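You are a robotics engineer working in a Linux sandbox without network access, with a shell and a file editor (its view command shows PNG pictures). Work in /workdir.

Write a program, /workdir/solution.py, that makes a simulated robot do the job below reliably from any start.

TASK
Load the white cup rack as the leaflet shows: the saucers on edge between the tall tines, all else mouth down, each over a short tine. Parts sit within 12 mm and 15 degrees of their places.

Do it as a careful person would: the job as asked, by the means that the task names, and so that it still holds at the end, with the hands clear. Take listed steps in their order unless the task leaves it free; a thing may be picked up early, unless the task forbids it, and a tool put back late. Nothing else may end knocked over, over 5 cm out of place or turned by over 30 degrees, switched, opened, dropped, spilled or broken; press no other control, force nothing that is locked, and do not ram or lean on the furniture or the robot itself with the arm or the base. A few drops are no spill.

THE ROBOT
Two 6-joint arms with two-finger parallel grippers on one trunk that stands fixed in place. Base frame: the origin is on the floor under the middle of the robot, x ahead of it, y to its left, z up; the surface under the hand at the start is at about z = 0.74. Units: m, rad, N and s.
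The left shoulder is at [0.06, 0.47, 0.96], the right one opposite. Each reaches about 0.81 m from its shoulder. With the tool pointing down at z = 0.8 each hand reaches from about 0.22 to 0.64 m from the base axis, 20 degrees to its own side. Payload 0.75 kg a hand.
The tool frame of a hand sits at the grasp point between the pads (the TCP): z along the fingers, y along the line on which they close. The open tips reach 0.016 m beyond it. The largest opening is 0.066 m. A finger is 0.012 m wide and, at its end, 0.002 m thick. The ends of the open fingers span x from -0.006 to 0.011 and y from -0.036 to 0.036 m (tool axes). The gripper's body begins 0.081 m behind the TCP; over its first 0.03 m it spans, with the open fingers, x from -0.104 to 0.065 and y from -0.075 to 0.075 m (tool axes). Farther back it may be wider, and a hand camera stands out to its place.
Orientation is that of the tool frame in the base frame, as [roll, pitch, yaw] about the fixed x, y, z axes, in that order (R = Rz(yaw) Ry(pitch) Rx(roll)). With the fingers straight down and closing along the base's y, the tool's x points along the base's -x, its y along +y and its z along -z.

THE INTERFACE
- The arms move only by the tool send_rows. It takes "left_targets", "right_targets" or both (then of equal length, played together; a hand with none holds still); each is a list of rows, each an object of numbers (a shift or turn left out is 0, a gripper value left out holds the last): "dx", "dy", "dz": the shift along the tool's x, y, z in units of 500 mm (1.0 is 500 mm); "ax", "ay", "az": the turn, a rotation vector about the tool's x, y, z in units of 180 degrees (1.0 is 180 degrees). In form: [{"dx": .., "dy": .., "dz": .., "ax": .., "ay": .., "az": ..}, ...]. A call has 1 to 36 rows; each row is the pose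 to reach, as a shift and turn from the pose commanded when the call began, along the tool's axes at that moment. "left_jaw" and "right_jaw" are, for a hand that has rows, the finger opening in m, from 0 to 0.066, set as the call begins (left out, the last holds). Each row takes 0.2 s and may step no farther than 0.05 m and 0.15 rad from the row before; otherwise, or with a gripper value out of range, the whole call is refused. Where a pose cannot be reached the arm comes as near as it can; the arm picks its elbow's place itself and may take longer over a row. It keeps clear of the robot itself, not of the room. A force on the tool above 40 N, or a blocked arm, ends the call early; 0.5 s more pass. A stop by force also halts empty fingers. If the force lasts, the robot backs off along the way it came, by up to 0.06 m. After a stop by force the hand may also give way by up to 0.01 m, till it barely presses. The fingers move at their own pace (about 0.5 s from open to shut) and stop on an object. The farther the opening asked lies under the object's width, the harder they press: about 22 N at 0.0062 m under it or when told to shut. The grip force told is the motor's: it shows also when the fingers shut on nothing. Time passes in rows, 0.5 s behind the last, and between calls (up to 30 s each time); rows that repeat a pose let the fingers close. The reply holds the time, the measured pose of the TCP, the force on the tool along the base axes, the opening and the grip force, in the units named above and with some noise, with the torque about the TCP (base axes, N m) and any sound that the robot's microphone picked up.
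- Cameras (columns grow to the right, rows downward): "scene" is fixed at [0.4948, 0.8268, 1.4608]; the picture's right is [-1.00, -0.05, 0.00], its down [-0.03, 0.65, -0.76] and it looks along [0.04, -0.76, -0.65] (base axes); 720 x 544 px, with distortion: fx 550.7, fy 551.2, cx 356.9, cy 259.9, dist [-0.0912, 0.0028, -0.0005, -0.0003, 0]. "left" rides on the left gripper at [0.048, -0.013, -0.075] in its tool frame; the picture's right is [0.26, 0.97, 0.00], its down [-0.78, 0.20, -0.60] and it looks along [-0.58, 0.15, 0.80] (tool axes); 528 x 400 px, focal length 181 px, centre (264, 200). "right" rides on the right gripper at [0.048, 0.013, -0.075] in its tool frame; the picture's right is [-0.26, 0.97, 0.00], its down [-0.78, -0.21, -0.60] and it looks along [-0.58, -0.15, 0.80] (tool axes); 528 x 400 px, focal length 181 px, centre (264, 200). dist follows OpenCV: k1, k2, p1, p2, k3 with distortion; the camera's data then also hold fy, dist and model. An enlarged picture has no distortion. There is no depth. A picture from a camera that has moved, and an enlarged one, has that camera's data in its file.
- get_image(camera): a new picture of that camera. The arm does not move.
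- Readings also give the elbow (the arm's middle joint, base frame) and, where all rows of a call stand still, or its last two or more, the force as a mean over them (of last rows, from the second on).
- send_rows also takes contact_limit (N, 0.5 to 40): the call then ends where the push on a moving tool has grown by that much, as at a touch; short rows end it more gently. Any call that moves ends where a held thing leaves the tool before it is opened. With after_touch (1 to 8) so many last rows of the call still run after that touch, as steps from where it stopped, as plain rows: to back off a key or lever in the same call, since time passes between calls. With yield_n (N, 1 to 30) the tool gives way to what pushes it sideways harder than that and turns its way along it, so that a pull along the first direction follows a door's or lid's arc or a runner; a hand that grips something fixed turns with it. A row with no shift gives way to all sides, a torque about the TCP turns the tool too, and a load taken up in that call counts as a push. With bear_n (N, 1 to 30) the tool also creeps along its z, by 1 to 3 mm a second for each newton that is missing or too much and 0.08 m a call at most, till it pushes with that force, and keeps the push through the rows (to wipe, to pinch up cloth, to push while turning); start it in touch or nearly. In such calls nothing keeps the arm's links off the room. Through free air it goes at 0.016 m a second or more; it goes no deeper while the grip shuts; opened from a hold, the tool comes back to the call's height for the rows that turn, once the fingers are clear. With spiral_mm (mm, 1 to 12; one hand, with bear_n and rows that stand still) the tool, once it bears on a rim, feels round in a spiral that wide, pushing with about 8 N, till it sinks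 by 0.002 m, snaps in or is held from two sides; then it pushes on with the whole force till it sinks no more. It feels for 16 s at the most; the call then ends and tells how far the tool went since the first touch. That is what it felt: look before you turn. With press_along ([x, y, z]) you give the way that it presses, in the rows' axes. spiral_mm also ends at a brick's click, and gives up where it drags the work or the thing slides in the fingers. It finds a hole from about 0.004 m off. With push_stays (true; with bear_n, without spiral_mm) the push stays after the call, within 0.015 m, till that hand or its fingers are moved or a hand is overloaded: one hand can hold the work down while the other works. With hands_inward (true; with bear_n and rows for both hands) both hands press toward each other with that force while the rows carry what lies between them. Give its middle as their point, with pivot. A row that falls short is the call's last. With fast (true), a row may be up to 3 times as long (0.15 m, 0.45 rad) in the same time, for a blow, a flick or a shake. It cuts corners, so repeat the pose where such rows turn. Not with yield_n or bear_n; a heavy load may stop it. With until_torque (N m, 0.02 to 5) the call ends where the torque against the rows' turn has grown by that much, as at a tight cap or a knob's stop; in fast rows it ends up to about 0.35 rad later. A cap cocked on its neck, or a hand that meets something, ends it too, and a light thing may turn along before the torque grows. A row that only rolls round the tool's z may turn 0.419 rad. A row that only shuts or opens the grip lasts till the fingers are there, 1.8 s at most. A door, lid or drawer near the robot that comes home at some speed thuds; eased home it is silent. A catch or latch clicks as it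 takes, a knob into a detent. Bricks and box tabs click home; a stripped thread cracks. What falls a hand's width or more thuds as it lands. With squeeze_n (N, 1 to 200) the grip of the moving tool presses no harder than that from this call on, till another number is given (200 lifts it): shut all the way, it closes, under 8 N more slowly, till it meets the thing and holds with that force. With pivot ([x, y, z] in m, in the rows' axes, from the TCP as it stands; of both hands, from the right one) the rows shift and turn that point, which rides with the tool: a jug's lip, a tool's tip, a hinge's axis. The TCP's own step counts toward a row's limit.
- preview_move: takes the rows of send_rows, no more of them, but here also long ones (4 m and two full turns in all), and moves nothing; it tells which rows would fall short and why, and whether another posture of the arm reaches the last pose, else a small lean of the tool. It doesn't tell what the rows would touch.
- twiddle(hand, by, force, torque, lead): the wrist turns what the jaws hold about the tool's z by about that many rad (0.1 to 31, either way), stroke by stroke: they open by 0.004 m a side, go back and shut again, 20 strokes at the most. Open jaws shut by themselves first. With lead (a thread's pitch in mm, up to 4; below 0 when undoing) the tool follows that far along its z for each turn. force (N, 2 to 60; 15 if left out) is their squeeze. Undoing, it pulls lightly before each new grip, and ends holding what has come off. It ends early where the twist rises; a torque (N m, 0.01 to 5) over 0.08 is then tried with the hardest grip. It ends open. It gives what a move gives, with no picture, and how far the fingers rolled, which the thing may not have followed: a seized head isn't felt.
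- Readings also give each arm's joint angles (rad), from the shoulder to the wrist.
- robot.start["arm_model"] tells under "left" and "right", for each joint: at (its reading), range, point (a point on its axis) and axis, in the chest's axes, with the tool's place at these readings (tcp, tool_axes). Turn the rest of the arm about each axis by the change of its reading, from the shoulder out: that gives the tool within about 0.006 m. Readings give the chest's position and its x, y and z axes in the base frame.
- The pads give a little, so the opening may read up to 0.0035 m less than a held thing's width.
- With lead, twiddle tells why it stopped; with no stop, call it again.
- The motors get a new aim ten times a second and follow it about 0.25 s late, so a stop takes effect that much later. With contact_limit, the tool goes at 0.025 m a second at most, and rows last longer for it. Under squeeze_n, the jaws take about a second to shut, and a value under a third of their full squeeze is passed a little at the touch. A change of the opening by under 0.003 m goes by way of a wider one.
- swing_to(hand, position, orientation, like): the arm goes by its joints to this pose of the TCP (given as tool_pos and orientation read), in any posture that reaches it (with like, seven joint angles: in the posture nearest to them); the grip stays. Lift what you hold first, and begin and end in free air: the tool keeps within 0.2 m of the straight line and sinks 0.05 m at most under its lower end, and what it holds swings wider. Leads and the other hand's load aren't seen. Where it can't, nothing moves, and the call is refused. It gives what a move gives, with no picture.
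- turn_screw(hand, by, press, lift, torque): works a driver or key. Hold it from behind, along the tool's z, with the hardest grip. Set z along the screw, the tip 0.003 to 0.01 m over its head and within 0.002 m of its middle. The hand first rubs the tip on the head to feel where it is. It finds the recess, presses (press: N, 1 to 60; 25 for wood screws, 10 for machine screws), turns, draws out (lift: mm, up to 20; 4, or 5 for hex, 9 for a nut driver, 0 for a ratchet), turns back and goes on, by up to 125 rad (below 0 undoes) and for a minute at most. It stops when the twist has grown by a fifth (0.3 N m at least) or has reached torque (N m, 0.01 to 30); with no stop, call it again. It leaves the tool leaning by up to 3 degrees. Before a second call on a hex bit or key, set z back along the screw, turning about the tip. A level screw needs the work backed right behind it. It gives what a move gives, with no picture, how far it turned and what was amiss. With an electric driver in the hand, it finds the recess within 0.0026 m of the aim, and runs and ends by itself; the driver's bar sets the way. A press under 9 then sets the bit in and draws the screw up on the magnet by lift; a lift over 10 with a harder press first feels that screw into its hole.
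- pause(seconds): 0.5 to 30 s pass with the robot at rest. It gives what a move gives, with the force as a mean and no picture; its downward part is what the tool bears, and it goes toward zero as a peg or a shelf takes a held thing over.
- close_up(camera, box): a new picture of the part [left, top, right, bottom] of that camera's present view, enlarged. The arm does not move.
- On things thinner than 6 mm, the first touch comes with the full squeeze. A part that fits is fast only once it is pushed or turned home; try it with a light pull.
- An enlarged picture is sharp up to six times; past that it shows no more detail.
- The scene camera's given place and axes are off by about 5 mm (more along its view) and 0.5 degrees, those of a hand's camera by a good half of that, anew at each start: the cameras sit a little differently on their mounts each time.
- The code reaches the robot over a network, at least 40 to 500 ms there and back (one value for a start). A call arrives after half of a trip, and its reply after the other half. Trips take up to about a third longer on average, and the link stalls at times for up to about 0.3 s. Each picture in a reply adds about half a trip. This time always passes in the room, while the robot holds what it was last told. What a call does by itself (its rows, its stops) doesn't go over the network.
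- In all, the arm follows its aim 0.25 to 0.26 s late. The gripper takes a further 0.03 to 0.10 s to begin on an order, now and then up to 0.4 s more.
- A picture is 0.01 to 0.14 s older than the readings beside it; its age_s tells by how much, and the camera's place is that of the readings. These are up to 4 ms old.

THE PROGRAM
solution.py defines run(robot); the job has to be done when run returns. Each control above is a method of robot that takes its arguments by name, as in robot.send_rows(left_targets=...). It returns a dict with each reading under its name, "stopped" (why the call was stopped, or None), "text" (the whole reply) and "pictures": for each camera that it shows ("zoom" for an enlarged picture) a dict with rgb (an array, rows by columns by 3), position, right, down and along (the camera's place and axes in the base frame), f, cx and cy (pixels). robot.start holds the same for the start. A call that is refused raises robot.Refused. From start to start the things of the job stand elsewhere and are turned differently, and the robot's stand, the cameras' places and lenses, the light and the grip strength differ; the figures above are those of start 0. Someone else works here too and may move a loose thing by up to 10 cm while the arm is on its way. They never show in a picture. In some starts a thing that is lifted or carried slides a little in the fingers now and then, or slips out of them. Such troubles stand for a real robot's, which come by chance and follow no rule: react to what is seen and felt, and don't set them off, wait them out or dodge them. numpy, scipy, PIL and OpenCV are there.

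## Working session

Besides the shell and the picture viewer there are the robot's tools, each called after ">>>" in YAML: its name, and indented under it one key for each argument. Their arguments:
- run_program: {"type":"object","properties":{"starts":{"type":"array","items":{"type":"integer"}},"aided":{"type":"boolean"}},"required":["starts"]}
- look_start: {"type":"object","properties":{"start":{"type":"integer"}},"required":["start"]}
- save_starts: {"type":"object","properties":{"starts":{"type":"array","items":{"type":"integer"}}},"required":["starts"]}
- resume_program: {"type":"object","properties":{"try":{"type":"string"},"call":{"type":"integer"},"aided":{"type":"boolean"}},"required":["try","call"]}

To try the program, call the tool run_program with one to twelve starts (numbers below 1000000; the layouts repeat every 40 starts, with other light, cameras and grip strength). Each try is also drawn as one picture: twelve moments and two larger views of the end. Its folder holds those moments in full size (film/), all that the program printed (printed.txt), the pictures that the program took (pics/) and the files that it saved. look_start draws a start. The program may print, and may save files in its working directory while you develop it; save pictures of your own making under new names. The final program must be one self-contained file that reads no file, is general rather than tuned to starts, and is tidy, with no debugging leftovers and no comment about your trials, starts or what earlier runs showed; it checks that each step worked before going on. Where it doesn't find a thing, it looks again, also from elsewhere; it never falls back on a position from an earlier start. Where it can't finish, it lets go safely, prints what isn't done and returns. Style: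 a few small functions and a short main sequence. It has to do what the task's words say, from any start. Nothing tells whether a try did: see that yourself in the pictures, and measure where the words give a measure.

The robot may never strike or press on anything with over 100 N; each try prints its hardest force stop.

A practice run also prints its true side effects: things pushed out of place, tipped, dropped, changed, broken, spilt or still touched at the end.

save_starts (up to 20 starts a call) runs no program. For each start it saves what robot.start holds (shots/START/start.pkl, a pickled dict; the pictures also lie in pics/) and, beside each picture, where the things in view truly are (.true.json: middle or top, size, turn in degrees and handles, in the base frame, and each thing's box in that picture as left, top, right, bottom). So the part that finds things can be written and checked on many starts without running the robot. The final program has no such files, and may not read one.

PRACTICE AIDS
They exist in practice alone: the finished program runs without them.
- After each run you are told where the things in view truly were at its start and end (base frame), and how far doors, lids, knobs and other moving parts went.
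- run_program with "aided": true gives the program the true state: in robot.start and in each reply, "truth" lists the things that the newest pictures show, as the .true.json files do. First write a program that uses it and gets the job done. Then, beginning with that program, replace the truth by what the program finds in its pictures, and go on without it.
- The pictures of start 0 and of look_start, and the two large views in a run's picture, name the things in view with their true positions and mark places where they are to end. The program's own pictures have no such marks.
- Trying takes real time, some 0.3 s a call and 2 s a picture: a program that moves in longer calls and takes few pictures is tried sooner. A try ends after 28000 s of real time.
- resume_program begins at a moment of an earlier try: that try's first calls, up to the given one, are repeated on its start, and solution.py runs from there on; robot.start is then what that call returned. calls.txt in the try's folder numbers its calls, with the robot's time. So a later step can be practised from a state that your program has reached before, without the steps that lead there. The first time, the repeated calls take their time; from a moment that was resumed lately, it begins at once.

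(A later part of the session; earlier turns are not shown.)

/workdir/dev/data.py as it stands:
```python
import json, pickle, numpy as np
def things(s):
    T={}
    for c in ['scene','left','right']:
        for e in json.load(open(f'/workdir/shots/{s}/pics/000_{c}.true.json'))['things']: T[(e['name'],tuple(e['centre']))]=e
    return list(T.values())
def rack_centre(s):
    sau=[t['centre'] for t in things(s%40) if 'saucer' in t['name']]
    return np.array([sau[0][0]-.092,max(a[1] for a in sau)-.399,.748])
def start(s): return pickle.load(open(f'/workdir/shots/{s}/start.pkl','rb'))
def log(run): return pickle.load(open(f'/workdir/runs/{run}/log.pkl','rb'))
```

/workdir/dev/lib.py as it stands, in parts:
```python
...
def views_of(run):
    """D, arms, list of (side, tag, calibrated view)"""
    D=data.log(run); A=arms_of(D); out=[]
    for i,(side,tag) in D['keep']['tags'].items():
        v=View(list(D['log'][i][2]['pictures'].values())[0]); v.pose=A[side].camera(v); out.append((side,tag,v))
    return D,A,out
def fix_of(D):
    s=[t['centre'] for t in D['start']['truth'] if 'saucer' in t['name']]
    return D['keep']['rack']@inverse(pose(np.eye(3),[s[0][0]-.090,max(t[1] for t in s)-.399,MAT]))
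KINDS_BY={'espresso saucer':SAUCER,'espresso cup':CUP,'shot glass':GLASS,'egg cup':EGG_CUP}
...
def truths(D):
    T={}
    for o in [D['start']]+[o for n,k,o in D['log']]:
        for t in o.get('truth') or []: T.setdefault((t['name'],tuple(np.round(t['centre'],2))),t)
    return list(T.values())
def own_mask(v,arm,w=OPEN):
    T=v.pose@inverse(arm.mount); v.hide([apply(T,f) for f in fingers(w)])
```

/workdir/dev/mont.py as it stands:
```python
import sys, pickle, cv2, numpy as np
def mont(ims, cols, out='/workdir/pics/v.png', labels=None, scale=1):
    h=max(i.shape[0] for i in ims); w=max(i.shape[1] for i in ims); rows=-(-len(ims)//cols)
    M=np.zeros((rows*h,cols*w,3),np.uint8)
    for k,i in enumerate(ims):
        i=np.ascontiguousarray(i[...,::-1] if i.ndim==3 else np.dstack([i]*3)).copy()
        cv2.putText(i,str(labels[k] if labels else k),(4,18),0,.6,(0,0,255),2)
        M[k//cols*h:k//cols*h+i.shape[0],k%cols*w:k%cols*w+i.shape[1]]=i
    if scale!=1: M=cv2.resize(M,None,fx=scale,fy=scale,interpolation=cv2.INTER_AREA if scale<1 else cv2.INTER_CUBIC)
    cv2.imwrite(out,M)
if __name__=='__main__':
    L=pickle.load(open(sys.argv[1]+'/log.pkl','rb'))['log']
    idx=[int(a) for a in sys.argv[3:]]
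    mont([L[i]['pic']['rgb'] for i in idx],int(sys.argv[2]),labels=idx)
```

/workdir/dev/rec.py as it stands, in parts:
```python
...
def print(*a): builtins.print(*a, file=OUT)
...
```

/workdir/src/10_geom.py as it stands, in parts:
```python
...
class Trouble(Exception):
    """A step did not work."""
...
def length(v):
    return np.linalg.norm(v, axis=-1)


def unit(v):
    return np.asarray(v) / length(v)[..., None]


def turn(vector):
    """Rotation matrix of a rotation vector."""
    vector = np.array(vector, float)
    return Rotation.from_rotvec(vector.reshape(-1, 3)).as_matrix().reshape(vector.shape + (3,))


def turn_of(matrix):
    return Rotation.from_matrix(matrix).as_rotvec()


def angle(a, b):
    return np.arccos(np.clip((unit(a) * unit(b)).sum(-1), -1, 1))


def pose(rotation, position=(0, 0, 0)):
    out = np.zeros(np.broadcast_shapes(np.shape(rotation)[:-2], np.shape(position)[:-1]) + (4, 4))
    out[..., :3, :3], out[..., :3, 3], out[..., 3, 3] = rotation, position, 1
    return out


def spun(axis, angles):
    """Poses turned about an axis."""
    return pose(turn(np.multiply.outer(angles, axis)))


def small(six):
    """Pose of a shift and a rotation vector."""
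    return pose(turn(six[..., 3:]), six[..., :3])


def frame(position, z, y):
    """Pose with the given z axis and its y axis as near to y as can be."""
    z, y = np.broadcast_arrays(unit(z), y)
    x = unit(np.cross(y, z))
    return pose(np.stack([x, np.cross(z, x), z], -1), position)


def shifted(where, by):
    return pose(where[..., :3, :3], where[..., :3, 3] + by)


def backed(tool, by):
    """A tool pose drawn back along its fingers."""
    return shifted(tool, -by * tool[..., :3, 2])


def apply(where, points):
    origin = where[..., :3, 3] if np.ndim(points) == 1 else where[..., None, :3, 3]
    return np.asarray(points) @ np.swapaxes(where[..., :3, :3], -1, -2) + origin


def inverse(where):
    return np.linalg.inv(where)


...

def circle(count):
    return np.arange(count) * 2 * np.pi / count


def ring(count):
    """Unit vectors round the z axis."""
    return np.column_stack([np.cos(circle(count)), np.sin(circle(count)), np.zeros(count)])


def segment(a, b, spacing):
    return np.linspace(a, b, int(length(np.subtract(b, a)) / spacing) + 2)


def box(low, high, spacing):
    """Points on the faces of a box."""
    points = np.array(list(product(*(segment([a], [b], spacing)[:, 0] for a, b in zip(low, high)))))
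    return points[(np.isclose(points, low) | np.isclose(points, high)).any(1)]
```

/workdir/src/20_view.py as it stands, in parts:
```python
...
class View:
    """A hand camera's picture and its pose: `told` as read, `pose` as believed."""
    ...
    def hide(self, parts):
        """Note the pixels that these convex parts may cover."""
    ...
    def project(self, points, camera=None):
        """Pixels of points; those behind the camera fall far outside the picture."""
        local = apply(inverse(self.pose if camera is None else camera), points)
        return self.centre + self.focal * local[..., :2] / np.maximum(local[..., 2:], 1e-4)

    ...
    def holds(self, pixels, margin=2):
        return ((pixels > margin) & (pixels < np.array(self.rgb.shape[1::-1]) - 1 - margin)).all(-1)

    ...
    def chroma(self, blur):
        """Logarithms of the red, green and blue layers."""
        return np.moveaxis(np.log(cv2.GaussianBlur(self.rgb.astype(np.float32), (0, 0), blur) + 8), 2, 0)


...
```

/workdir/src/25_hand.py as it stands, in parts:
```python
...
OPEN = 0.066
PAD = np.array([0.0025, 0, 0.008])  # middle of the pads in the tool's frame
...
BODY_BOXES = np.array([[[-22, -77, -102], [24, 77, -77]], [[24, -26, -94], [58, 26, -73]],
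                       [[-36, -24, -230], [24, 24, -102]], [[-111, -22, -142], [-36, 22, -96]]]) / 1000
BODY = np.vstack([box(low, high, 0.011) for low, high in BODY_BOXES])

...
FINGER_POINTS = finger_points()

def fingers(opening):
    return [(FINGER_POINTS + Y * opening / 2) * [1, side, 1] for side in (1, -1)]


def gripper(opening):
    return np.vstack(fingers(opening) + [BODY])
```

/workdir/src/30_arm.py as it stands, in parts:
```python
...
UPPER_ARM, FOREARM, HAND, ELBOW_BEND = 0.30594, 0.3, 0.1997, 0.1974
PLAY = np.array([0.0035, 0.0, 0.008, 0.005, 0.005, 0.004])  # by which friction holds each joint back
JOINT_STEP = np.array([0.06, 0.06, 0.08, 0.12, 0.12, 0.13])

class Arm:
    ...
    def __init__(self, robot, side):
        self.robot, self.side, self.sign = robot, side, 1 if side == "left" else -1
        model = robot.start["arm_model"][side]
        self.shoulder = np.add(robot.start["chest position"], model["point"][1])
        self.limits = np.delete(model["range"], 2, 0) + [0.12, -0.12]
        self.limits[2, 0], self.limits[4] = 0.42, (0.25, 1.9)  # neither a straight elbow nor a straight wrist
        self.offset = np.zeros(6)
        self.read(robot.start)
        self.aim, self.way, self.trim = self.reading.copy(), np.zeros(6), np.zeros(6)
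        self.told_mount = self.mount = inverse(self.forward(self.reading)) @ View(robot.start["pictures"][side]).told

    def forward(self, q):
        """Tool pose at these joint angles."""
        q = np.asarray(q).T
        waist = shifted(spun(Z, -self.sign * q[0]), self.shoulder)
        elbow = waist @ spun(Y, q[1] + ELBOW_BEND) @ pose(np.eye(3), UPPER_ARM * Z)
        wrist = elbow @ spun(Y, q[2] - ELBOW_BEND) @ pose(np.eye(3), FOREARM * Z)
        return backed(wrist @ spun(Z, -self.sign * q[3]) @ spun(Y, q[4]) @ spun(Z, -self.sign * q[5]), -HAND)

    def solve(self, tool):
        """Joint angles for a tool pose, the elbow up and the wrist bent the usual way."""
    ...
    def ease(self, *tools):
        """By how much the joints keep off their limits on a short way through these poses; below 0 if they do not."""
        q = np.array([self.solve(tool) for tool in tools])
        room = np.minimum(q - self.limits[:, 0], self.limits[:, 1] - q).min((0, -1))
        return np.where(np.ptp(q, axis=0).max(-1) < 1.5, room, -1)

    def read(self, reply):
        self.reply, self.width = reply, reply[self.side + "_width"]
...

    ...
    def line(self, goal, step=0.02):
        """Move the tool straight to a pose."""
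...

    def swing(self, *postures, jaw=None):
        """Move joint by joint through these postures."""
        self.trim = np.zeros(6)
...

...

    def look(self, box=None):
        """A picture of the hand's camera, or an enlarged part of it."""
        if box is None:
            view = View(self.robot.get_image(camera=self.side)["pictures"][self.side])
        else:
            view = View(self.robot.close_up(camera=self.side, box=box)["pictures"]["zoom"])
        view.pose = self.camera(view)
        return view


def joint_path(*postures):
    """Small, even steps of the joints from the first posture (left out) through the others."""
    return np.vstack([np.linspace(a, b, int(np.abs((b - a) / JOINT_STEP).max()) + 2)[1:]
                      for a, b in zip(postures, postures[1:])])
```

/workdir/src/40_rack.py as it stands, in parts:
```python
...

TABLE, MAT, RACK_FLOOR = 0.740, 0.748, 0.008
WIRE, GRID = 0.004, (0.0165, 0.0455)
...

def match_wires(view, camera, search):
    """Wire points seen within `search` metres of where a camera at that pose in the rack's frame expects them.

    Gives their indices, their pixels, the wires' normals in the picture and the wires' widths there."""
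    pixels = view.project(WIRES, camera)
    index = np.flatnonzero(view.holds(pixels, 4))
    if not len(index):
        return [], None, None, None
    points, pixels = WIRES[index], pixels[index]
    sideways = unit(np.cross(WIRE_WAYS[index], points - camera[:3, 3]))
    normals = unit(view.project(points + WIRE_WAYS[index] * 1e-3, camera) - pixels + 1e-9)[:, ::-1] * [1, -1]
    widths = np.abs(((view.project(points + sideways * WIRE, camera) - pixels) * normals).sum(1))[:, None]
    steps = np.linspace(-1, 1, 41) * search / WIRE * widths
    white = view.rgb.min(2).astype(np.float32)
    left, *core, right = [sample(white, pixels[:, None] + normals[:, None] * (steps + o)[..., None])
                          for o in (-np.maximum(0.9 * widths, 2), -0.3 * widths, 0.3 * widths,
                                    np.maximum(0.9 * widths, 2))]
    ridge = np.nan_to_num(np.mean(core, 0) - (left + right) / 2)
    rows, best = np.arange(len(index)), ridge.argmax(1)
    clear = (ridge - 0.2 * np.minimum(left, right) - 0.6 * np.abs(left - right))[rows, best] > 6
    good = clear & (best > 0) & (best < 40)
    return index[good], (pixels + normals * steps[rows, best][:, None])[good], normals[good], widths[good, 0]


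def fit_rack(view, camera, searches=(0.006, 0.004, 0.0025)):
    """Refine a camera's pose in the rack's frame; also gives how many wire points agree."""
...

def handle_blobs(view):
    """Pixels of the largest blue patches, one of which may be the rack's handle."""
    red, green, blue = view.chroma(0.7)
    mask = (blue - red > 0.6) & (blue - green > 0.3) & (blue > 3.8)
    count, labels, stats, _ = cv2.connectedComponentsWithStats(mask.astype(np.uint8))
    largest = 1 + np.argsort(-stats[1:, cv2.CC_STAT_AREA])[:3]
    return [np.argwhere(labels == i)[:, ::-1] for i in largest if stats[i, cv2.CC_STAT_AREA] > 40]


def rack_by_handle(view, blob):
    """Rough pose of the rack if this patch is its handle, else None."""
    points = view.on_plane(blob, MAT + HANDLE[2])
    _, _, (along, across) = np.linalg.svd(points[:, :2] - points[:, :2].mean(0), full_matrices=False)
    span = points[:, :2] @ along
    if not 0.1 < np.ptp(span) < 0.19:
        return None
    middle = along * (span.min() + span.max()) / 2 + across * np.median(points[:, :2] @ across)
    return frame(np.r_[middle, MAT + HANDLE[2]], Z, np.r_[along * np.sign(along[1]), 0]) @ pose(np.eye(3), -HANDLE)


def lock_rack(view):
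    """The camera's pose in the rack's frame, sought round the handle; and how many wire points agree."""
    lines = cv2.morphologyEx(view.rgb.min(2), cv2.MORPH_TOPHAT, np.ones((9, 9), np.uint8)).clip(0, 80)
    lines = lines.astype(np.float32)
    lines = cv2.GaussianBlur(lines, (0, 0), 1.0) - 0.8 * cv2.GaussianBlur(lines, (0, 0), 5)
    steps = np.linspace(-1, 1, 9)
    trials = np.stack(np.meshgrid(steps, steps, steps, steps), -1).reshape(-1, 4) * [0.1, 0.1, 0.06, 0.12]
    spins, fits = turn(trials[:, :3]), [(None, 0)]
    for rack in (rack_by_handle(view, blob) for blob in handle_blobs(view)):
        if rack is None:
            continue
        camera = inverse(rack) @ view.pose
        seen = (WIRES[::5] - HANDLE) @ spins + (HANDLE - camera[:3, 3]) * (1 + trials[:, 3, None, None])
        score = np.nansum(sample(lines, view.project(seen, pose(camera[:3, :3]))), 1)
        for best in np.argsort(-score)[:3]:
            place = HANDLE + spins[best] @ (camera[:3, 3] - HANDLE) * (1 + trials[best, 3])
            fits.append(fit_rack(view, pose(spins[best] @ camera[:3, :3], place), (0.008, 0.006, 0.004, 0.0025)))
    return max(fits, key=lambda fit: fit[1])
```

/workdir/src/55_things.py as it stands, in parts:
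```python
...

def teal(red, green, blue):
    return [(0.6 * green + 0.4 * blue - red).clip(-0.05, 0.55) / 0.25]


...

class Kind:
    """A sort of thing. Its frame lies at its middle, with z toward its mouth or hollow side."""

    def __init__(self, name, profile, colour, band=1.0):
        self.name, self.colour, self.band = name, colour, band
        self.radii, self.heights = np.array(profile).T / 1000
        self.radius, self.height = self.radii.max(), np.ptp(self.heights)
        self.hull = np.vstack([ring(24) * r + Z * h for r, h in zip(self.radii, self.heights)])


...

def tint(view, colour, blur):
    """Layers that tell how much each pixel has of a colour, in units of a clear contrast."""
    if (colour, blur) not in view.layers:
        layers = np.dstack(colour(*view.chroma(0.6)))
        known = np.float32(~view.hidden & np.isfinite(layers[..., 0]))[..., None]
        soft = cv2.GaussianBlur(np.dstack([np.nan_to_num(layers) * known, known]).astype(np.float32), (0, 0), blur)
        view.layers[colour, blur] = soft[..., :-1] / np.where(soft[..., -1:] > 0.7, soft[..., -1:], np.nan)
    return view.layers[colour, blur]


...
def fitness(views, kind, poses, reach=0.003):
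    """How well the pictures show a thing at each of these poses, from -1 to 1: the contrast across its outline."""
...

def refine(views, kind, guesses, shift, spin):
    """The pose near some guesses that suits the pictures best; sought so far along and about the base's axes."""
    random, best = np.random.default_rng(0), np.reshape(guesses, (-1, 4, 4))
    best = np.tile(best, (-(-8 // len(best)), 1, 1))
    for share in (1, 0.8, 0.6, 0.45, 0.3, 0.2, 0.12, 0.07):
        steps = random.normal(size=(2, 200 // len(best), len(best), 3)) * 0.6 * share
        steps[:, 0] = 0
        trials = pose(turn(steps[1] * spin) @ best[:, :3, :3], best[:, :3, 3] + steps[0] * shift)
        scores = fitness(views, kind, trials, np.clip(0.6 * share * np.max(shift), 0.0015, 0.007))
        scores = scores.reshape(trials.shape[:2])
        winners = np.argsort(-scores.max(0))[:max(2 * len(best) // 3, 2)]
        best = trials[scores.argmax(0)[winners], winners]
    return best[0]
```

View /workdir/pics/v.png

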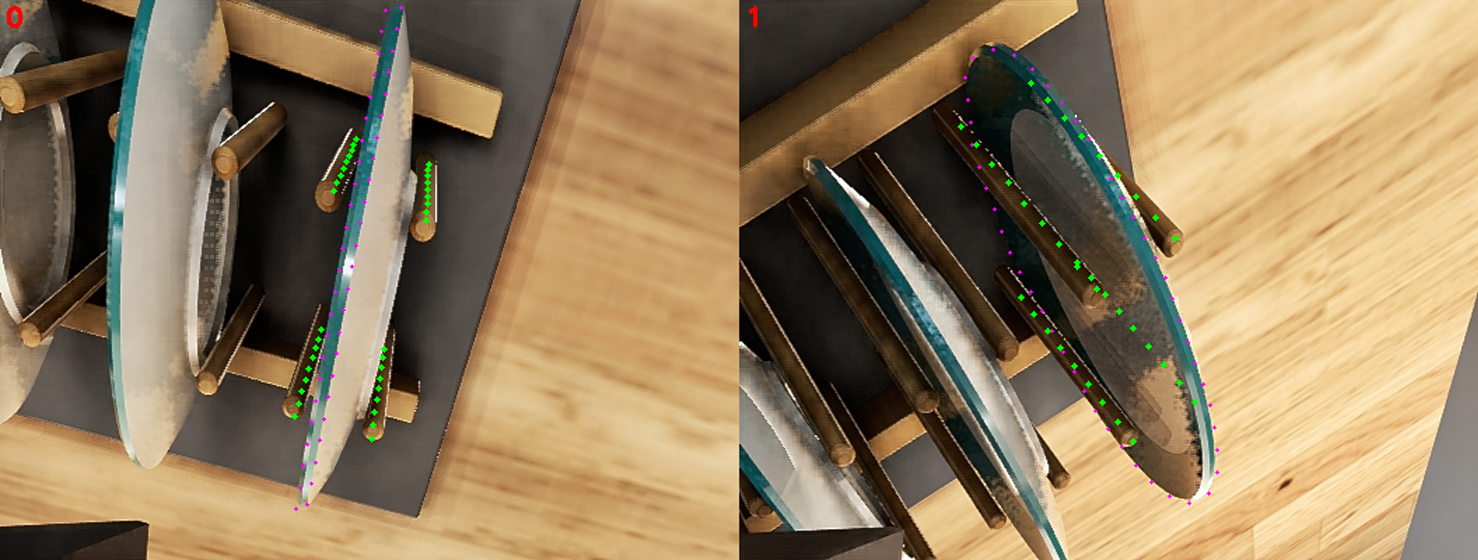

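```bash
cd /workdir; export OMP_NUM_THREADS=1 OPENBLAS_NUM_THREADS=1
python3 - <<'E'
p='/workdir/src/10_geom.py'; s=open(p).read()
s=s.replace('''def shifted(where, by):''','''def moved(by):
    return pose(np.eye(3), by)


def shifted(where, by):''')
s=s.replace('''def circle(count):''','''def pairs(a, b):
    """Each pose of a times each of b."""
    return (np.reshape(a, (-1, 1, 4, 4)) @ np.reshape(b, (1, -1, 4, 4))).reshape(-1, 4, 4)


def grid(*values):
    return np.array(list(product(*values)), float)


def shortfall(value, wanted):
    """A cost that is 0 from the wanted value up and 1 at a value of 0."""
    return np.maximum(0, 1 - value / wanted) ** 2


def circle(count):''')
s=s.replace("points = np.array(list(product(*(segment([a], [b], spacing)[:, 0] for a, b in zip(low, high)))))","points = grid(*(segment([a], [b], spacing)[:, 0] for a, b in zip(low, high)))")
open(p,'w').write(s)

p='/workdir/src/25_hand.py'; s=open(p).read()
s=s.replace("BODY = np.vstack([box(low, high, 0.011) for low, high in BODY_BOXES])","BODY = [box(low, high, 0.013) for low, high in BODY_BOXES]")
s=s[:s.index('def fingers')]+'''def gripper(opening):
    """Points on each of the gripper's convex parts, the fingers first."""
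    return [(FINGER_POINTS + Y * opening / 2) * [1, side, 1] for side in (1, -1)] + BODY
'''
open(p,'w').write(s)

p='/workdir/src/30_arm.py'; s=open(p).read()
s=s.replace("pose(np.eye(3), ","moved(")
s=s.replace("        self.offset = np.zeros(6)\n","        self.offset, self.load = np.zeros(6), None\n")
s=s.replace('''    def forward(self, q):
        """Tool pose at these joint angles."""
        q = np.asarray(q).T
        waist = shifted(spun(Z, -self.sign * q[0]), self.shoulder)
        elbow = waist @ spun(Y, q[1] + ELBOW_BEND) @ moved(UPPER_ARM * Z)
        wrist = elbow @ spun(Y, q[2] - ELBOW_BEND) @ moved(FOREARM * Z)
        return backed(wrist @ spun(Z, -self.sign * q[3]) @ spun(Y, q[4]) @ spun(Z, -self.sign * q[5]), -HAND)
''','''    def wrist(self, q):
        waist = shifted(spun(Z, -self.sign * q[..., 0]), self.shoulder)
        elbow = waist @ spun(Y, q[..., 1] + ELBOW_BEND) @ moved(UPPER_ARM * Z)
        return elbow @ spun(Y, q[..., 2] - ELBOW_BEND) @ moved(FOREARM * Z) @ spun(Z, -self.sign * q[..., 3])

    def forward(self, q):
        """Tool pose at these joint angles."""
        return backed(self.wrist(q) @ spun(Y, q[..., 4]) @ spun(Z, -self.sign * q[..., 5]), -HAND)

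    def points(self, q, opening, load=None):
        """Points on the gripper, the thing in it and the forearm at these joint angles."""
        hand = np.vstack(gripper(opening) + ([apply(load.grip, load.kind.surface)] if load else []))
        return np.concatenate([apply(self.forward(q), hand), apply(self.wrist(q), FOREARM_POINTS)], -2)
''')
s=s.replace("JOINT_STEP =","FOREARM_POINTS = box([-0.03, -0.04, -FOREARM], [0.03, 0.04, 0.02], 0.03)\nJOINT_STEP =")
s=s[:s.index('    def look(self')]+'''    def look(self, at=None):
        """A picture of the hand's camera; enlarged to the part that shows some points, if these are given."""
        if at is None:
            view = View(self.robot.get_image(camera=self.side)["pictures"][self.side])
        else:
            pixels, full = self.wide.project(at, self.pose @ self.mount), np.array(self.wide.rgb.shape[1::-1])
            size = full * np.clip((np.ptp(pixels, axis=0) / full).max(), 0.25, 0.7)
            corner = np.clip((pixels.min(0) + pixels.max(0) - size) / 2, 0, full - size)
            reply = self.robot.close_up(camera=self.side, box=np.r_[corner, corner + size].tolist())
            view = View(reply["pictures"]["zoom"])
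        view.pose = self.camera(view)
        view.hide([apply(view.pose @ inverse(self.mount), part) for part in gripper(self.width)[:3]])
        return view


'''+s[s.index('def joint_path'):]
s=s.replace('''        self.told_mount = self.mount = inverse(self.forward(self.reading)) @ View(robot.start["pictures"][side]).told
''','''        self.wide = View(robot.start["pictures"][side])
        self.told_mount = self.mount = inverse(self.forward(self.reading)) @ self.wide.told
''')
open(p,'w').write(s)

p='/workdir/src/40_rack.py'; s=open(p).read()
s=s[:s.index('TABLE, MAT')]+'''MAT, WIRE = 0.748, 0.004  # the mat's height; a wire's thickness
HANDLE = np.array([-0.1415, 0, 0.056])
SLOTS = 12.5 + 45 * np.arange(4)


def rack_points(wires, spacing):
    """Points along wires given by their ends in millimetres, and the wires' directions there."""
    lines = [segment(a, b, spacing) for a, b in np.array(wires) / 1000]
    return np.vstack(lines), np.vstack([[unit(line[-1] - line[0])] * len(line) for line in lines])


FLOOR = [((16.5 * i, -175, 6), (16.5 * i, 175, 6)) for i in range(-8, 9)]
FLOOR += [((-130, 45.5 * i, 2), (130, 45.5 * i, 2)) for i in range(-4, 5)]
RIMS = [((-134, y, z), (134, y, z)) for y in (-186.3, 186.3) for z in (28, 52)]
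RIMS += [((x, -180, z), (x, 180, z)) for x in (-140.2, 140.2) for z in (28, 52)]
TALL_TINES = [((x, y + side, 30), (x, y + side, 86)) for x in (49.5, 99) for y in SLOTS for side in (-10.1, 10.1)]
SHORT_TINES = [((x, y, 6), (x, y, 43)) for x in (-99, -33, 33, 99) for y in (-142, -65, 53.5, 141.5) if min(x, y) < 0]
RAILS = [((x, -5, 22), (x, 165, 22)) for x in (39, 110)] + [((-140, -68, 59), (-140, 68, 59))]
WIRES, WIRE_WAYS = rack_points(FLOOR + RIMS + TALL_TINES, 0.0085)
RACK = rack_points(FLOOR + RIMS + TALL_TINES + SHORT_TINES + RAILS, 0.004)[0]


'''+s[s.index('def match_wires'):]
s=s.replace(s[s.index('def handle_blobs'):s.index('def rack_by_handle')],'''def handle_blobs(view):
    """Pixels of the largest blue patches, the bluest first; one of them may be the rack's handle."""
    red, green, blue = view.chroma(0.7)
    for level in (0.6, 0.42, 0.25):
        mask = (blue - red > level) & (blue - green > level / 2) & (blue > 3.8)
        _, labels, stats, _ = cv2.connectedComponentsWithStats(mask.astype(np.uint8))
        largest = 1 + np.argsort(-stats[1:, cv2.CC_STAT_AREA])[:3]
        yield from (np.argwhere(labels == i)[:, ::-1] for i in largest if stats[i, cv2.CC_STAT_AREA] > 40)


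''')
s=s.replace("pose(np.eye(3), -HANDLE)","moved(-HANDLE)")
s=s.replace("    steps = np.linspace(-1, 1, 9)\n    trials = np.stack(np.meshgrid(steps, steps, steps, steps), -1).reshape(-1, 4) * [0.1, 0.1, 0.06, 0.12]","    trials = grid(*[np.linspace(-1, 1, 9)] * 4) * [0.1, 0.1, 0.06, 0.12]")
s=s.replace("        if rack is None:\n            continue\n        camera = inverse(rack)","        if rack is None or max(agreed for _, agreed in fits) > 300:\n            continue\n        camera = inverse(rack)")
open(p,'w').write(s)
E
cat > src/50_calib.py <<'E'

# ---------------------------------------------------------------- calibration

MARKS = grid((-0.12, 0.12), (-0.16, 0.16), [0.02])
DOUBT = np.r_[[0.05] * 6, 0.003, 0.003, 0.008, [0.006] * 3]  # of the joints' offsets and the camera's mount


def resting(arm):
    return frame([0.3, arm.sign * 0.4, 1.06], -Z, Y)


def gazes(arm, target, distances, slopes):
    """Reachable tool poses from which the camera sees a point clear of its own fingers."""
    distance, slope, around, roll = grid(distances, np.radians(slopes), circle(16), circle(12)).T
    eyes = shifted(spun(Z, around) @ spun(Y, -np.pi / 2 - slope) @ spun(Z, roll), target)
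    tools = backed(eyes, distance[:, None]) @ spun(Y, 0.1) @ moved(-arm.mount[:3, 3])
    return tools[arm.ease(tools) > 0.1]


def most_varied(postures, count):
    """Some of the postures, as far apart as can be."""
    scaled = postures / (postures.std(0) + 0.05)
    chosen = [length(scaled - scaled.mean(0)).argmin()]
    while len(chosen) < count:
        chosen.append(length(scaled[:, None] - scaled[chosen]).min(1).argmax())
    return sorted(postures[chosen], key=lambda q: q[5])


def fit_arms(arms, rack, sights):
    """Fit both arms' offsets, their cameras' mounts and the rack's place to each arm's (view, camera in rack).

    Gives the rack's pose and how many of each arm's views agree with the fit."""
    def unpack(x):
        own = {arm: (d[:6], arm.told_mount @ small(d[6:])) for arm, d in zip(arms, x[:24].reshape(2, 12) * DOUBT)}
        return own, pose(turn(x[27] * Z), [x[24], x[25], MAT + 0.003 * x[26]])

    def misses(x):
        own, place = unpack(x)
        racks = [arm.forward(joints[arm] + own[arm][0]) @ own[arm][1] @ seen[arm] for arm in arms]
        return [(apply(inverse(place) @ each, MARKS) - MARKS) * 1000 for each in racks]

    if min(len(each) for each in sights.values()) < 3:
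        return rack, [0, 0]
    joints = {arm: arm.solve([view.told for view, _ in sights[arm]] @ inverse(arm.told_mount)) for arm in arms}
    seen = {arm: inverse([camera for _, camera in sights[arm]]) for arm in arms}
    x = np.r_[np.zeros(24), rack[:2, 3], 0, turn_of(rack[:3, :3])[2]]
    for tolerance in (8, 3, 1.5):
        x = least_squares(lambda x: np.r_[np.vstack(misses(x)).ravel(), 0.7 * x[:24], x[26]], x, loss="cauchy",
                          f_scale=tolerance, x_scale="jac", max_nfev=12).x
    own, rack = unpack(x)
    for arm in arms:
        arm.offset, arm.mount = own[arm]
    return rack, [(np.abs(each).max((1, 2)) < 4).sum() for each in misses(x)]


def find_rack(arms):
    """Look for the rack from one place after another; gives its rough pose."""
    for (x, y, z), arm in product([(0.31, 0.1, 1.07), (0.42, 0.2, 1.06), (0.36, 0.3, 1.15)], arms):
        arm.swing(arm.solve(frame([x, arm.sign * y, z], -Z, Y)))
        view = arm.look()
        arm.swing(arm.solve(resting(arm)))
        camera, agreed = lock_rack(view)
        if agreed > 250:
            rack = view.pose @ inverse(camera)
            return pose(turn(turn_of(rack[:3, :3])[2] * Z), np.r_[rack[:2, 3], MAT])
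    raise Trouble("the rack was not found")


def look_round(arm, rack, count):
    """Pictures of the rack from many postures, all well above the table."""
    tools = gazes(arm, apply(rack, [-0.04, 0, 0]), (0.32, 0.39, 0.46), (35, 50, 65, 80))
    views = []
    for posture in most_varied(arm.solve(tools[(tools[:, 2, 3] > 0.99) & (tools[:, 1, 3] > -0.35)]), count):
        arm.swing(posture)
        views.append(arm.look())
    arm.swing(arm.solve(resting(arm)))
    return views


def calibrate(arms):
    """Learn how the arms truly stand by looking at the rack; gives the rack's pose and the pictures."""
    for arm in arms:
        arm.swing(arm.solve(resting(arm)), jaw=OPEN)
    rack = find_rack(arms)
    for count in (12, 18, 24):
        views = {arm: look_round(arm, rack, count) for arm in arms}
        for sight in (lambda view: lock_rack(view), lambda view: fit_rack(view, inverse(rack) @ view.pose)):
            fits = {arm: [(view, *sight(view)) for view in views[arm]] for arm in arms}
            rack, agreeing = fit_arms(arms, rack, {arm: [fit[:2] for fit in fits[arm] if fit[2] > 250] for arm in arms})
            for arm in arms:
                for view in views[arm]:
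                    view.pose = arm.camera(view)
        if min(agreeing) >= 8:
            return rack, sum(views.values(), [])
    raise Trouble("the arms could not be calibrated on the rack")
E
python3 - <<'E'
p='/workdir/src/55_things.py'; s=open(p).read()
fit=s[s.index('def tint('):]
colours=s[s.index('def teal'):s.index('class Kind')]
kinds='''
# ---------------------------------------------------------------- the things

'''+colours+'''def paper(red, green, blue):
    return [cv2.morphologyEx(blue, cv2.MORPH_CLOSE, np.ones((5, 5))) / 0.3]


class Leaflet:
    """The board that leans behind the rack; its frame lies at the middle of its foot."""
    colour, band = staticmethod(paper), 1.0
    hull = apply(spun(Y, 0.495), grid([0], (-0.21, 0.21), (0, 0.303)))
    surface = apply(spun(Y, 0.495), box([0, -0.21, 0], [0.012, 0.21, 0.303], 0.006))


class Kind:
    """A sort of thing, round about the z axis of its frame, which points from its middle to its mouth.

    `grips` are tool poses in that frame, `grip_costs` tell how good they are, `places` are its poses in the rack and
    `way_in` the shifts from a place by which it is lowered there."""

    def __init__(self, name, colour, profile, places):
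        self.name, self.colour, self.places = name, colour, places
        self.radii, self.heights = np.array(profile).T / 1000
        self.radius, self.height = self.radii.max(), np.ptp(self.heights)
        self.hull = np.vstack([ring(24) * r + Z * h for r, h in zip(self.radii, self.heights)])
        corners = np.column_stack([np.r_[0, self.radii, 0], np.pad(self.heights, 1, "edge")])
        section = np.vstack([segment(a, b, 0.006)[1:] for a, b in zip(corners, corners[1:])])
        self.surface = np.vstack([ring(int(r / 0.0009) + 1) * r + Z * h for r, h in section])

    def rests(self, level, count):
        """Poses at rest on a level surface: mouth up, mouth down, and on the side in so many directions."""
        poses = np.vstack([spun(Y, np.array([0, np.pi])), spun(Z, circle(count)) @ spun(Y, np.pi / 2 - self.taper)])
        return shifted(poses, np.outer(level - apply(poses, self.hull)[..., 2].min(1), Z))


class Beaker(Kind):
    """Held across its body, from any side."""
    band, taper, opening, narrowest = 1.0, 0.1, OPEN, 0.025
    way_in = [(0, 0, 0.075), (0, 0, 0.002)]

    def __init__(self, name, colour, profile, waist, tines):
        foot = 0.008 + profile[-1][1] / 1000
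        super().__init__(name, colour, profile, [frame([x / 1000, y / 1000, foot], -Z, Y) for x, y in tines])
        slant, (rise, self.grip_costs) = np.repeat(circle(24), 3), np.tile([[0, -0.15, 0.12], [0, 0.7, 0.5]], 24)
        pads = np.outer(waist / 1000 + self.height * (rise + 0.1 * np.cos(slant)), Z)
        self.grips = frame(pads, -Z, Y) @ spun(Y, slant) @ moved(-PAD)


class Saucer(Kind):
    """Pinched at its sloping rim. Only the rim's edge is coloured, so that is its outline."""
    band, taper, opening, narrowest = 0.0015, 0, 0.022, 0.002
    way_in = [(0, 0.005, 0.095), (0, 0.005, 0.06), (0, -0.001, 0.04), (0, -0.001, 0.001)]

    def __init__(self):
        super().__init__("saucer", teal, [(32, -7), (57.5, 4), (57.5, 7)],
                         [frame([0.0743, y / 1000, 0.069], -Y, X) for y in SLOTS])
        self.hull = self.hull[24:]
        slant, side = grid(np.radians([-45, -30, -15, 0, 15, 30, 45]), (-1, 1)).T
        self.grips = frame([0.041, 0, 0.0016], [-1, 0, -0.21], np.outer(side, Z)) @ spun(Y, slant) @ moved(-PAD)
        self.grip_costs = 1.5 * slant ** 2


SAUCER = Saucer()
CUP = Beaker("espresso cup", teal, [(17, -27), (24, -10), (27.5, 27)], 5, grid((-33, -99), (53.5, 141.5)))
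GLASS = Beaker("shot glass", glassy, [(17, -30), (23, 30)], 0, grid((99, 33), (-65, -142)))
EGG_CUP = Beaker("egg cup", yellow, [(15, -22), (21, -8), (23.5, 22)], 3, grid((-33, -99), (-65, -142)))
KINDS = SAUCER, CUP, GLASS, EGG_CUP  # in the leaflet's order


class Thing:
    """One thing: its pose, and its pose in the tool's frame while it is held."""

    def __init__(self, kind, where, seen):
        self.kind, self.pose, self.seen, self.grip, self.loaded = kind, where, seen, None, False

    @property
    def middle(self):
        return self.pose[:3, 3]

'''
open('/workdir/src/55_things.py','w').write(kinds)
fit=fit[:fit.index('def refine')]+'''def refine(views, kind, guesses, shift, spin, axes=np.eye(3), stay=0):
    """The pose near some guesses that suits the pictures best, sought so far along and about the given axes.

    With `stay`, each centimetre or 15 degrees from the first guess has to gain that much fitness."""
    random, best = np.random.default_rng(0), np.reshape(guesses, (-1, 4, 4))
    first, best = best[0], np.tile(best, (-(-8 // len(best)), 1, 1))
    for share in (1, 0.8, 0.6, 0.45, 0.3, 0.2, 0.12, 0.07):
        steps = random.normal(size=(2, 160 // len(best), len(best), 3)) * 0.6 * share
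        steps[:, 0] = 0
        trials = pose(turn(steps[1] * spin @ axes.T) @ best[:, :3, :3], best[:, :3, 3] + steps[0] * shift @ axes.T)
        scores = fitness(views, kind, trials, np.clip(0.6 * share * np.max(shift), 0.0015, 0.007))
        away = length(trials[..., :3, 3] - first[:3, 3]) / 0.01 + angle(trials[..., :3, 2], first[:3, 2]) / 0.26
        scores = scores.reshape(away.shape) - stay * away
        winners = np.argsort(-scores.max(0))[:max(2 * len(best) // 3, 2)]
        best = trials[scores.argmax(0)[winners], winners]
    return best[0]


def detect(views, kind, spots, level):
    """Things of a kind that rest at or between these spots of a surface."""
    rough = pairs(moved(spots), kind.rests(level, 16 if kind is SAUCER else 6)[2 * (kind is SAUCER):])
    scores, things = fitness(views, kind, rough, 0.009), []
    for _ in range(9):
        best = rough[scores.argmax()]
        if scores.max() < 0.25:
            break
        rests = shifted(kind.rests(level, 12), best[:3, 3] * (X + Y))
        tries = [(best, 0.1)] if kind is SAUCER else [(rests[:2], 0), (rests[2:], 0.3 * Z)]
        poses = [refine(views, kind, guesses, [0.012, 0.012, 0.005], spin) for guesses, spin in tries]
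        seen = fitness(views, kind, poses)
        things.append(Thing(kind, poses[seen.argmax()], seen.max()))
        for middle in (best[:3, 3], things[-1].middle):
            scores[length((rough[:, :2, 3] - middle[:2])) < 0.033] = -1
    return things


def find_leaflet(views, rack):
    spots = grid(np.arange(0.18, 0.45, 0.02), np.arange(-0.3, 0.3, 0.02), [-0.008])
    rough = rack @ pairs(moved(spots), spun(Z, np.linspace(-0.6, 0.6, 9)))
    views = [view for view in views if view.holds(view.project(apply(rack, [0.33, 0, 0.1])))]
    best = rough[np.argsort(-fitness(views, Leaflet, rough, 0.02))[:8]]
    return refine(views, Leaflet, best, [0.02, 0.02, 0], 0.1 * Z)
'''
open('/workdir/src/58_fit.py','w').write('\n# ---------------------------------------------------------------- finding things by their outlines\n\n'+fit)
E
sed -i 's/fingers(w)/gripper(w)[:3]/' dev/lib.py
cat > dev/t26.py <<'E'
from lib import *
import time
for s in (0,2,5,9,13,24,26,27,31,32,38):
    D,A,V=views_of('012_start%d'%s); F=fix_of(D); TT=truths(D); rack=D['keep']['rack']
    for side,tag,v in V: own_mask(v,A[side])
    for name,side,xs,ys in (('espresso saucer','left',(-.1,.25),(.19,.5)),('espresso cup','left',(-.2,.25),(.19,.52)),('egg cup','right',(-.2,.25),(-.55,-.19))):
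        vs=[v for sd,t,v in V if t=='survey' and sd==side]; kind=KINDS_BY[name]; t0=time.time()
        out=detect(vs,kind,apply(rack,grid(np.arange(*xs,.01),np.arange(*ys,.01),[0]))*[1,1,0],rack[2,3]-.003)
        print(s,name[-6:],round(time.time()-t0,1),' '.join('%.2f/e%d/%s'%(t.seen,1000*min(length(apply(F,g['centre'])-t.middle) for g in TT if g['name']==name),'%+.1f'%t.pose[1 if kind is SAUCER else 2,2]) for t in out))
E
cd dev; python3 t26.py
```

```text
0 saucer 2.2 0.22/e122/-0.2
0 so cup 3.2 0.57/e7/+1.0 0.50/e1/+1.0 0.48/e3/+0.1 0.39/e7/+1.0 0.45/e10/-1.0 0.46/e10/-1.0
0 gg cup 2.7 0.47/e5/+1.0 0.51/e4/+1.0 0.47/e10/+0.1 0.51/e4/+1.0
2 saucer 2.0 0.17/e111/+0.0
2 so cup 3.0 0.58/e1/+1.0 0.52/e7/+0.1 0.58/e4/+1.0 0.57/e5/+1.0 0.45/e9/-1.0 0.57/e3/+1.0
2 gg cup 3.6 0.61/e4/+1.0 0.58/e5/+1.0 0.59/e3/+1.0 0.58/e3/+1.0 0.59/e3/+1.0
5 saucer 2.3 0.20/e144/-0.9 0.21/e150/-1.0 0.20/e149/+1.0
5 so cup 2.4 0.64/e3/+1.0 0.63/e2/+1.0 0.60/e1/+1.0 0.61/e2/+1.0
5 gg cup 2.9 0.53/e3/+1.0 0.55/e3/+1.0 0.59/e3/+1.0 0.58/e3/+1.0
9 saucer 1.9 0.32/e12/+1.0
9 so cup 2.5 0.60/e2/+1.0 0.64/e1/+1.0 0.61/e1/+1.0 0.58/e3/+1.0
9 gg cup 2.9 0.60/e4/+1.0 0.60/e3/+1.0 0.54/e2/+1.0 0.61/e4/+1.0
13 saucer 2.1 0.26/e142/+0.0 0.23/e134/+0.1 0.18/e142/-0.0
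13 so cup 2.6 0.57/e2/+1.0 0.61/e0/+1.0 0.58/e7/+1.0 0.59/e0/+1.0 0.59/e2/+1.0
13 gg cup 2.5 0.56/e4/+1.0 0.58/e4/+1.0 0.52/e3/+1.0 0.59/e4/+1.0
24 saucer 2.8 0.38/e157/-1.0 0.22/e163/+0.9 0.37/e157/+1.0 0.38/e157/+1.0
24 so cup 3.0 0.63/e2/+1.0 0.63/e3/+1.0 0.62/e4/+1.0 0.53/e2/+1.0 0.44/e10/-1.0 0.46/e11/-1.0
24 gg cup 2.1 0.60/e2/+1.0 0.59/e3/+1.0 0.56/e3/+1.0 0.51/e6/+0.1
26 saucer 2.1 0.20/e147/+1.0 0.25/e5/-1.0 0.21/e126/-0.2
26 so cup 1.5 0.63/e4/+1.0 0.58/e4/+1.0 0.60/e3/+1.0 0.58/e3/+1.0
26 gg cup 2.3 0.56/e5/+1.0 0.55/e3/+1.0 0.56/e4/+1.0 0.53/e6/+1.0
27 saucer 1.6 0.23/e130/-0.1 0.22/e109/-0.3
27 so cup 2.3 0.64/e4/+1.0 0.60/e3/+1.0 0.62/e4/+1.0 0.61/e3/+1.0
27 gg cup 3.4 0.64/e4/+1.0 0.54/e4/+1.0 0.55/e4/+1.0 0.60/e6/+1.0 0.52/e5/-1.0
31 saucer 2.5 0.22/e100/+0.9 0.30/e1/-1.0 0.19/e83/+0.9
31 so cup 3.6 0.64/e4/+1.0 0.68/e2/+1.0 0.60/e2/+1.0 0.60/e3/+1.0 0.58/e10/-1.0 0.60/e9/-1.0
31 gg cup 3.0 0.52/e9/+1.0 0.55/e3/+1.0 0.58/e5/+1.0 0.53/e6/+1.0
32 saucer 2.3 0.18/e152/-1.0
32 so cup 2.7 0.63/e1/+1.0 0.64/e1/+1.0 0.62/e1/+1.0 0.58/e1/+1.0
32 gg cup 2.7 0.60/e3/+1.0 0.61/e3/+1.0 0.58/e2/+1.0 0.62/e3/+1.0
38 saucer 2.1 0.36/e15/+1.0 0.19/e106/+1.0 0.21/e172/-1.0
38 so cup 2.3 0.59/e2/+1.0 0.56/e2/+1.0 0.54/e2/+1.0 0.52/e2/+1.0 0.46/e11/-1.0
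38 gg cup 2.6 0.56/e4/+1.0 0.55/e4/+1.0 0.47/e3/+1.0 0.57/e2/+1.0
```

```bash
cd /workdir/dev; export OMP_NUM_THREADS=1 OPENBLAS_NUM_THREADS=1
cat > t27.py <<'E'
from lib import *
for s in (0,5,13,24,31):
    D,A,V=views_of('012_start%d'%s); F=fix_of(D); TT=truths(D); rack=D['keep']['rack']
    for side,tag,v in V: own_mask(v,A[side])
    for nm,vs in (('survey',[v for sd,t,v in V if t=='survey' and sd=='left']),('near',[v for sd,t,v in V if t=='espresso saucer'])):
        C=np.array([apply(F,t['centre']) for t in TT if 'saucer' in t['name']])[:4]
        for r in (.009,.005,.003,.0015):
            print(s,nm,r,fitness(vs,SAUCER,frame(C,-Y,X),r).round(2),'y+4',fitness(vs,SAUCER,frame(C+.004*Y,-Y,X),r).round(2),'y-4',fitness(vs,SAUCER,frame(C-.004*Y,-Y,X),r).round(2)) if r in(.009,.003) else 0
E
python3 t27.py
```

```text
0 survey 0.009 [0.2  0.15 0.13 0.14] y+4 [0.11 0.14 0.16 0.22] y-4 [ 0.19  0.01 -0.07 -0.05]
0 survey 0.003 [0.14 0.11 0.1  0.12] y+4 [0.02 0.09 0.1  0.15] y-4 [ 0.09 -0.07 -0.1  -0.07]
0 near 0.009 [0.42 0.39 0.03 0.  ] y+4 [ 0.25  0.44 -0.04  0.  ] y-4 [-0.   -0.08  0.    0.  ]
0 near 0.003 [0.31 0.19 0.05 0.  ] y+4 [-0.09  0.24  0.1   0.  ] y-4 [-0.06 -0.09 -0.06  0.  ]
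5 survey 0.009 [0.09 0.09 0.09 0.11] y+4 [0.03 0.03 0.03 0.05] y-4 [0.12 0.05 0.02 0.03]
5 survey 0.003 [0.04 0.07 0.12 0.1 ] y+4 [ 0.01  0.02 -0.02  0.  ] y-4 [ 0.07 -0.02 -0.04 -0.02]
5 near 0.009 [ 0.46  0.38 -0.06  0.  ] y+4 [ 0.    0.06 -0.18  0.  ] y-4 [ 0.35  0.25 -0.02  0.  ]
5 near 0.003 [ 0.42  0.28 -0.03  0.  ] y+4 [-0.17 -0.02 -0.    0.  ] y-4 [ 0.11 -0.02 -0.    0.  ]
13 survey 0.009 [0.11 0.09 0.26 0.06] y+4 [ 0.07  0.09  0.13 -0.01] y-4 [ 0.05 -0.02  0.12  0.08]
13 survey 0.003 [0.11 0.1  0.25 0.08] y+4 [ 0.01  0.04 -0.02 -0.05] y-4 [ 0.   -0.08 -0.01  0.03]
13 near 0.009 [0.38 0.34 0.01 0.  ] y+4 [0.21 0.1  0.   0.  ] y-4 [ 0.05  0.09  0.04 -0.  ]
13 near 0.003 [ 0.37  0.38  0.02 -0.  ] y+4 [-0.14 -0.1  -0.01  0.  ] y-4 [-0.08 -0.19  0.   -0.  ]
24 survey 0.009 [0.09 0.07 0.09 0.23] y+4 [0.   0.04 0.09 0.14] y-4 [ 0.05 -0.02 -0.02  0.08]
24 survey 0.003 [0.08 0.08 0.08 0.21] y+4 [-0.03 -0.01  0.03 -0.02] y-4 [ 0.02 -0.05 -0.05 -0.05]
24 near 0.009 [0.4  0.25 0.09 0.  ] y+4 [0.19 0.07 0.04 0.  ] y-4 [0.15 0.01 0.04 0.  ]
24 near 0.003 [0.47 0.4  0.05 0.  ] y+4 [-0.14 -0.16 -0.03  0.  ] y-4 [-0.02 -0.13  0.03  0.  ]
31 survey 0.009 [0.2  0.18 0.3  0.21] y+4 [0.12 0.15 0.26 0.09] y-4 [ 0.08 -0.    0.05  0.16]
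31 survey 0.003 [0.2  0.19 0.25 0.17] y+4 [ 0.01  0.05  0.09 -0.04] y-4 [-0.03 -0.09 -0.05  0.09]
31 near 0.009 [ 0.37  0.26  0.05 -0.06] y+4 [ 0.32  0.16  0.06 -0.02] y-4 [ 0.01  0.11  0.01 -0.08]
31 near 0.003 [ 0.31  0.18  0.04 -0.03] y+4 [ 0.12  0.04  0.07 -0.07] y-4 [-0.16  0.04  0.   -0.02]
```

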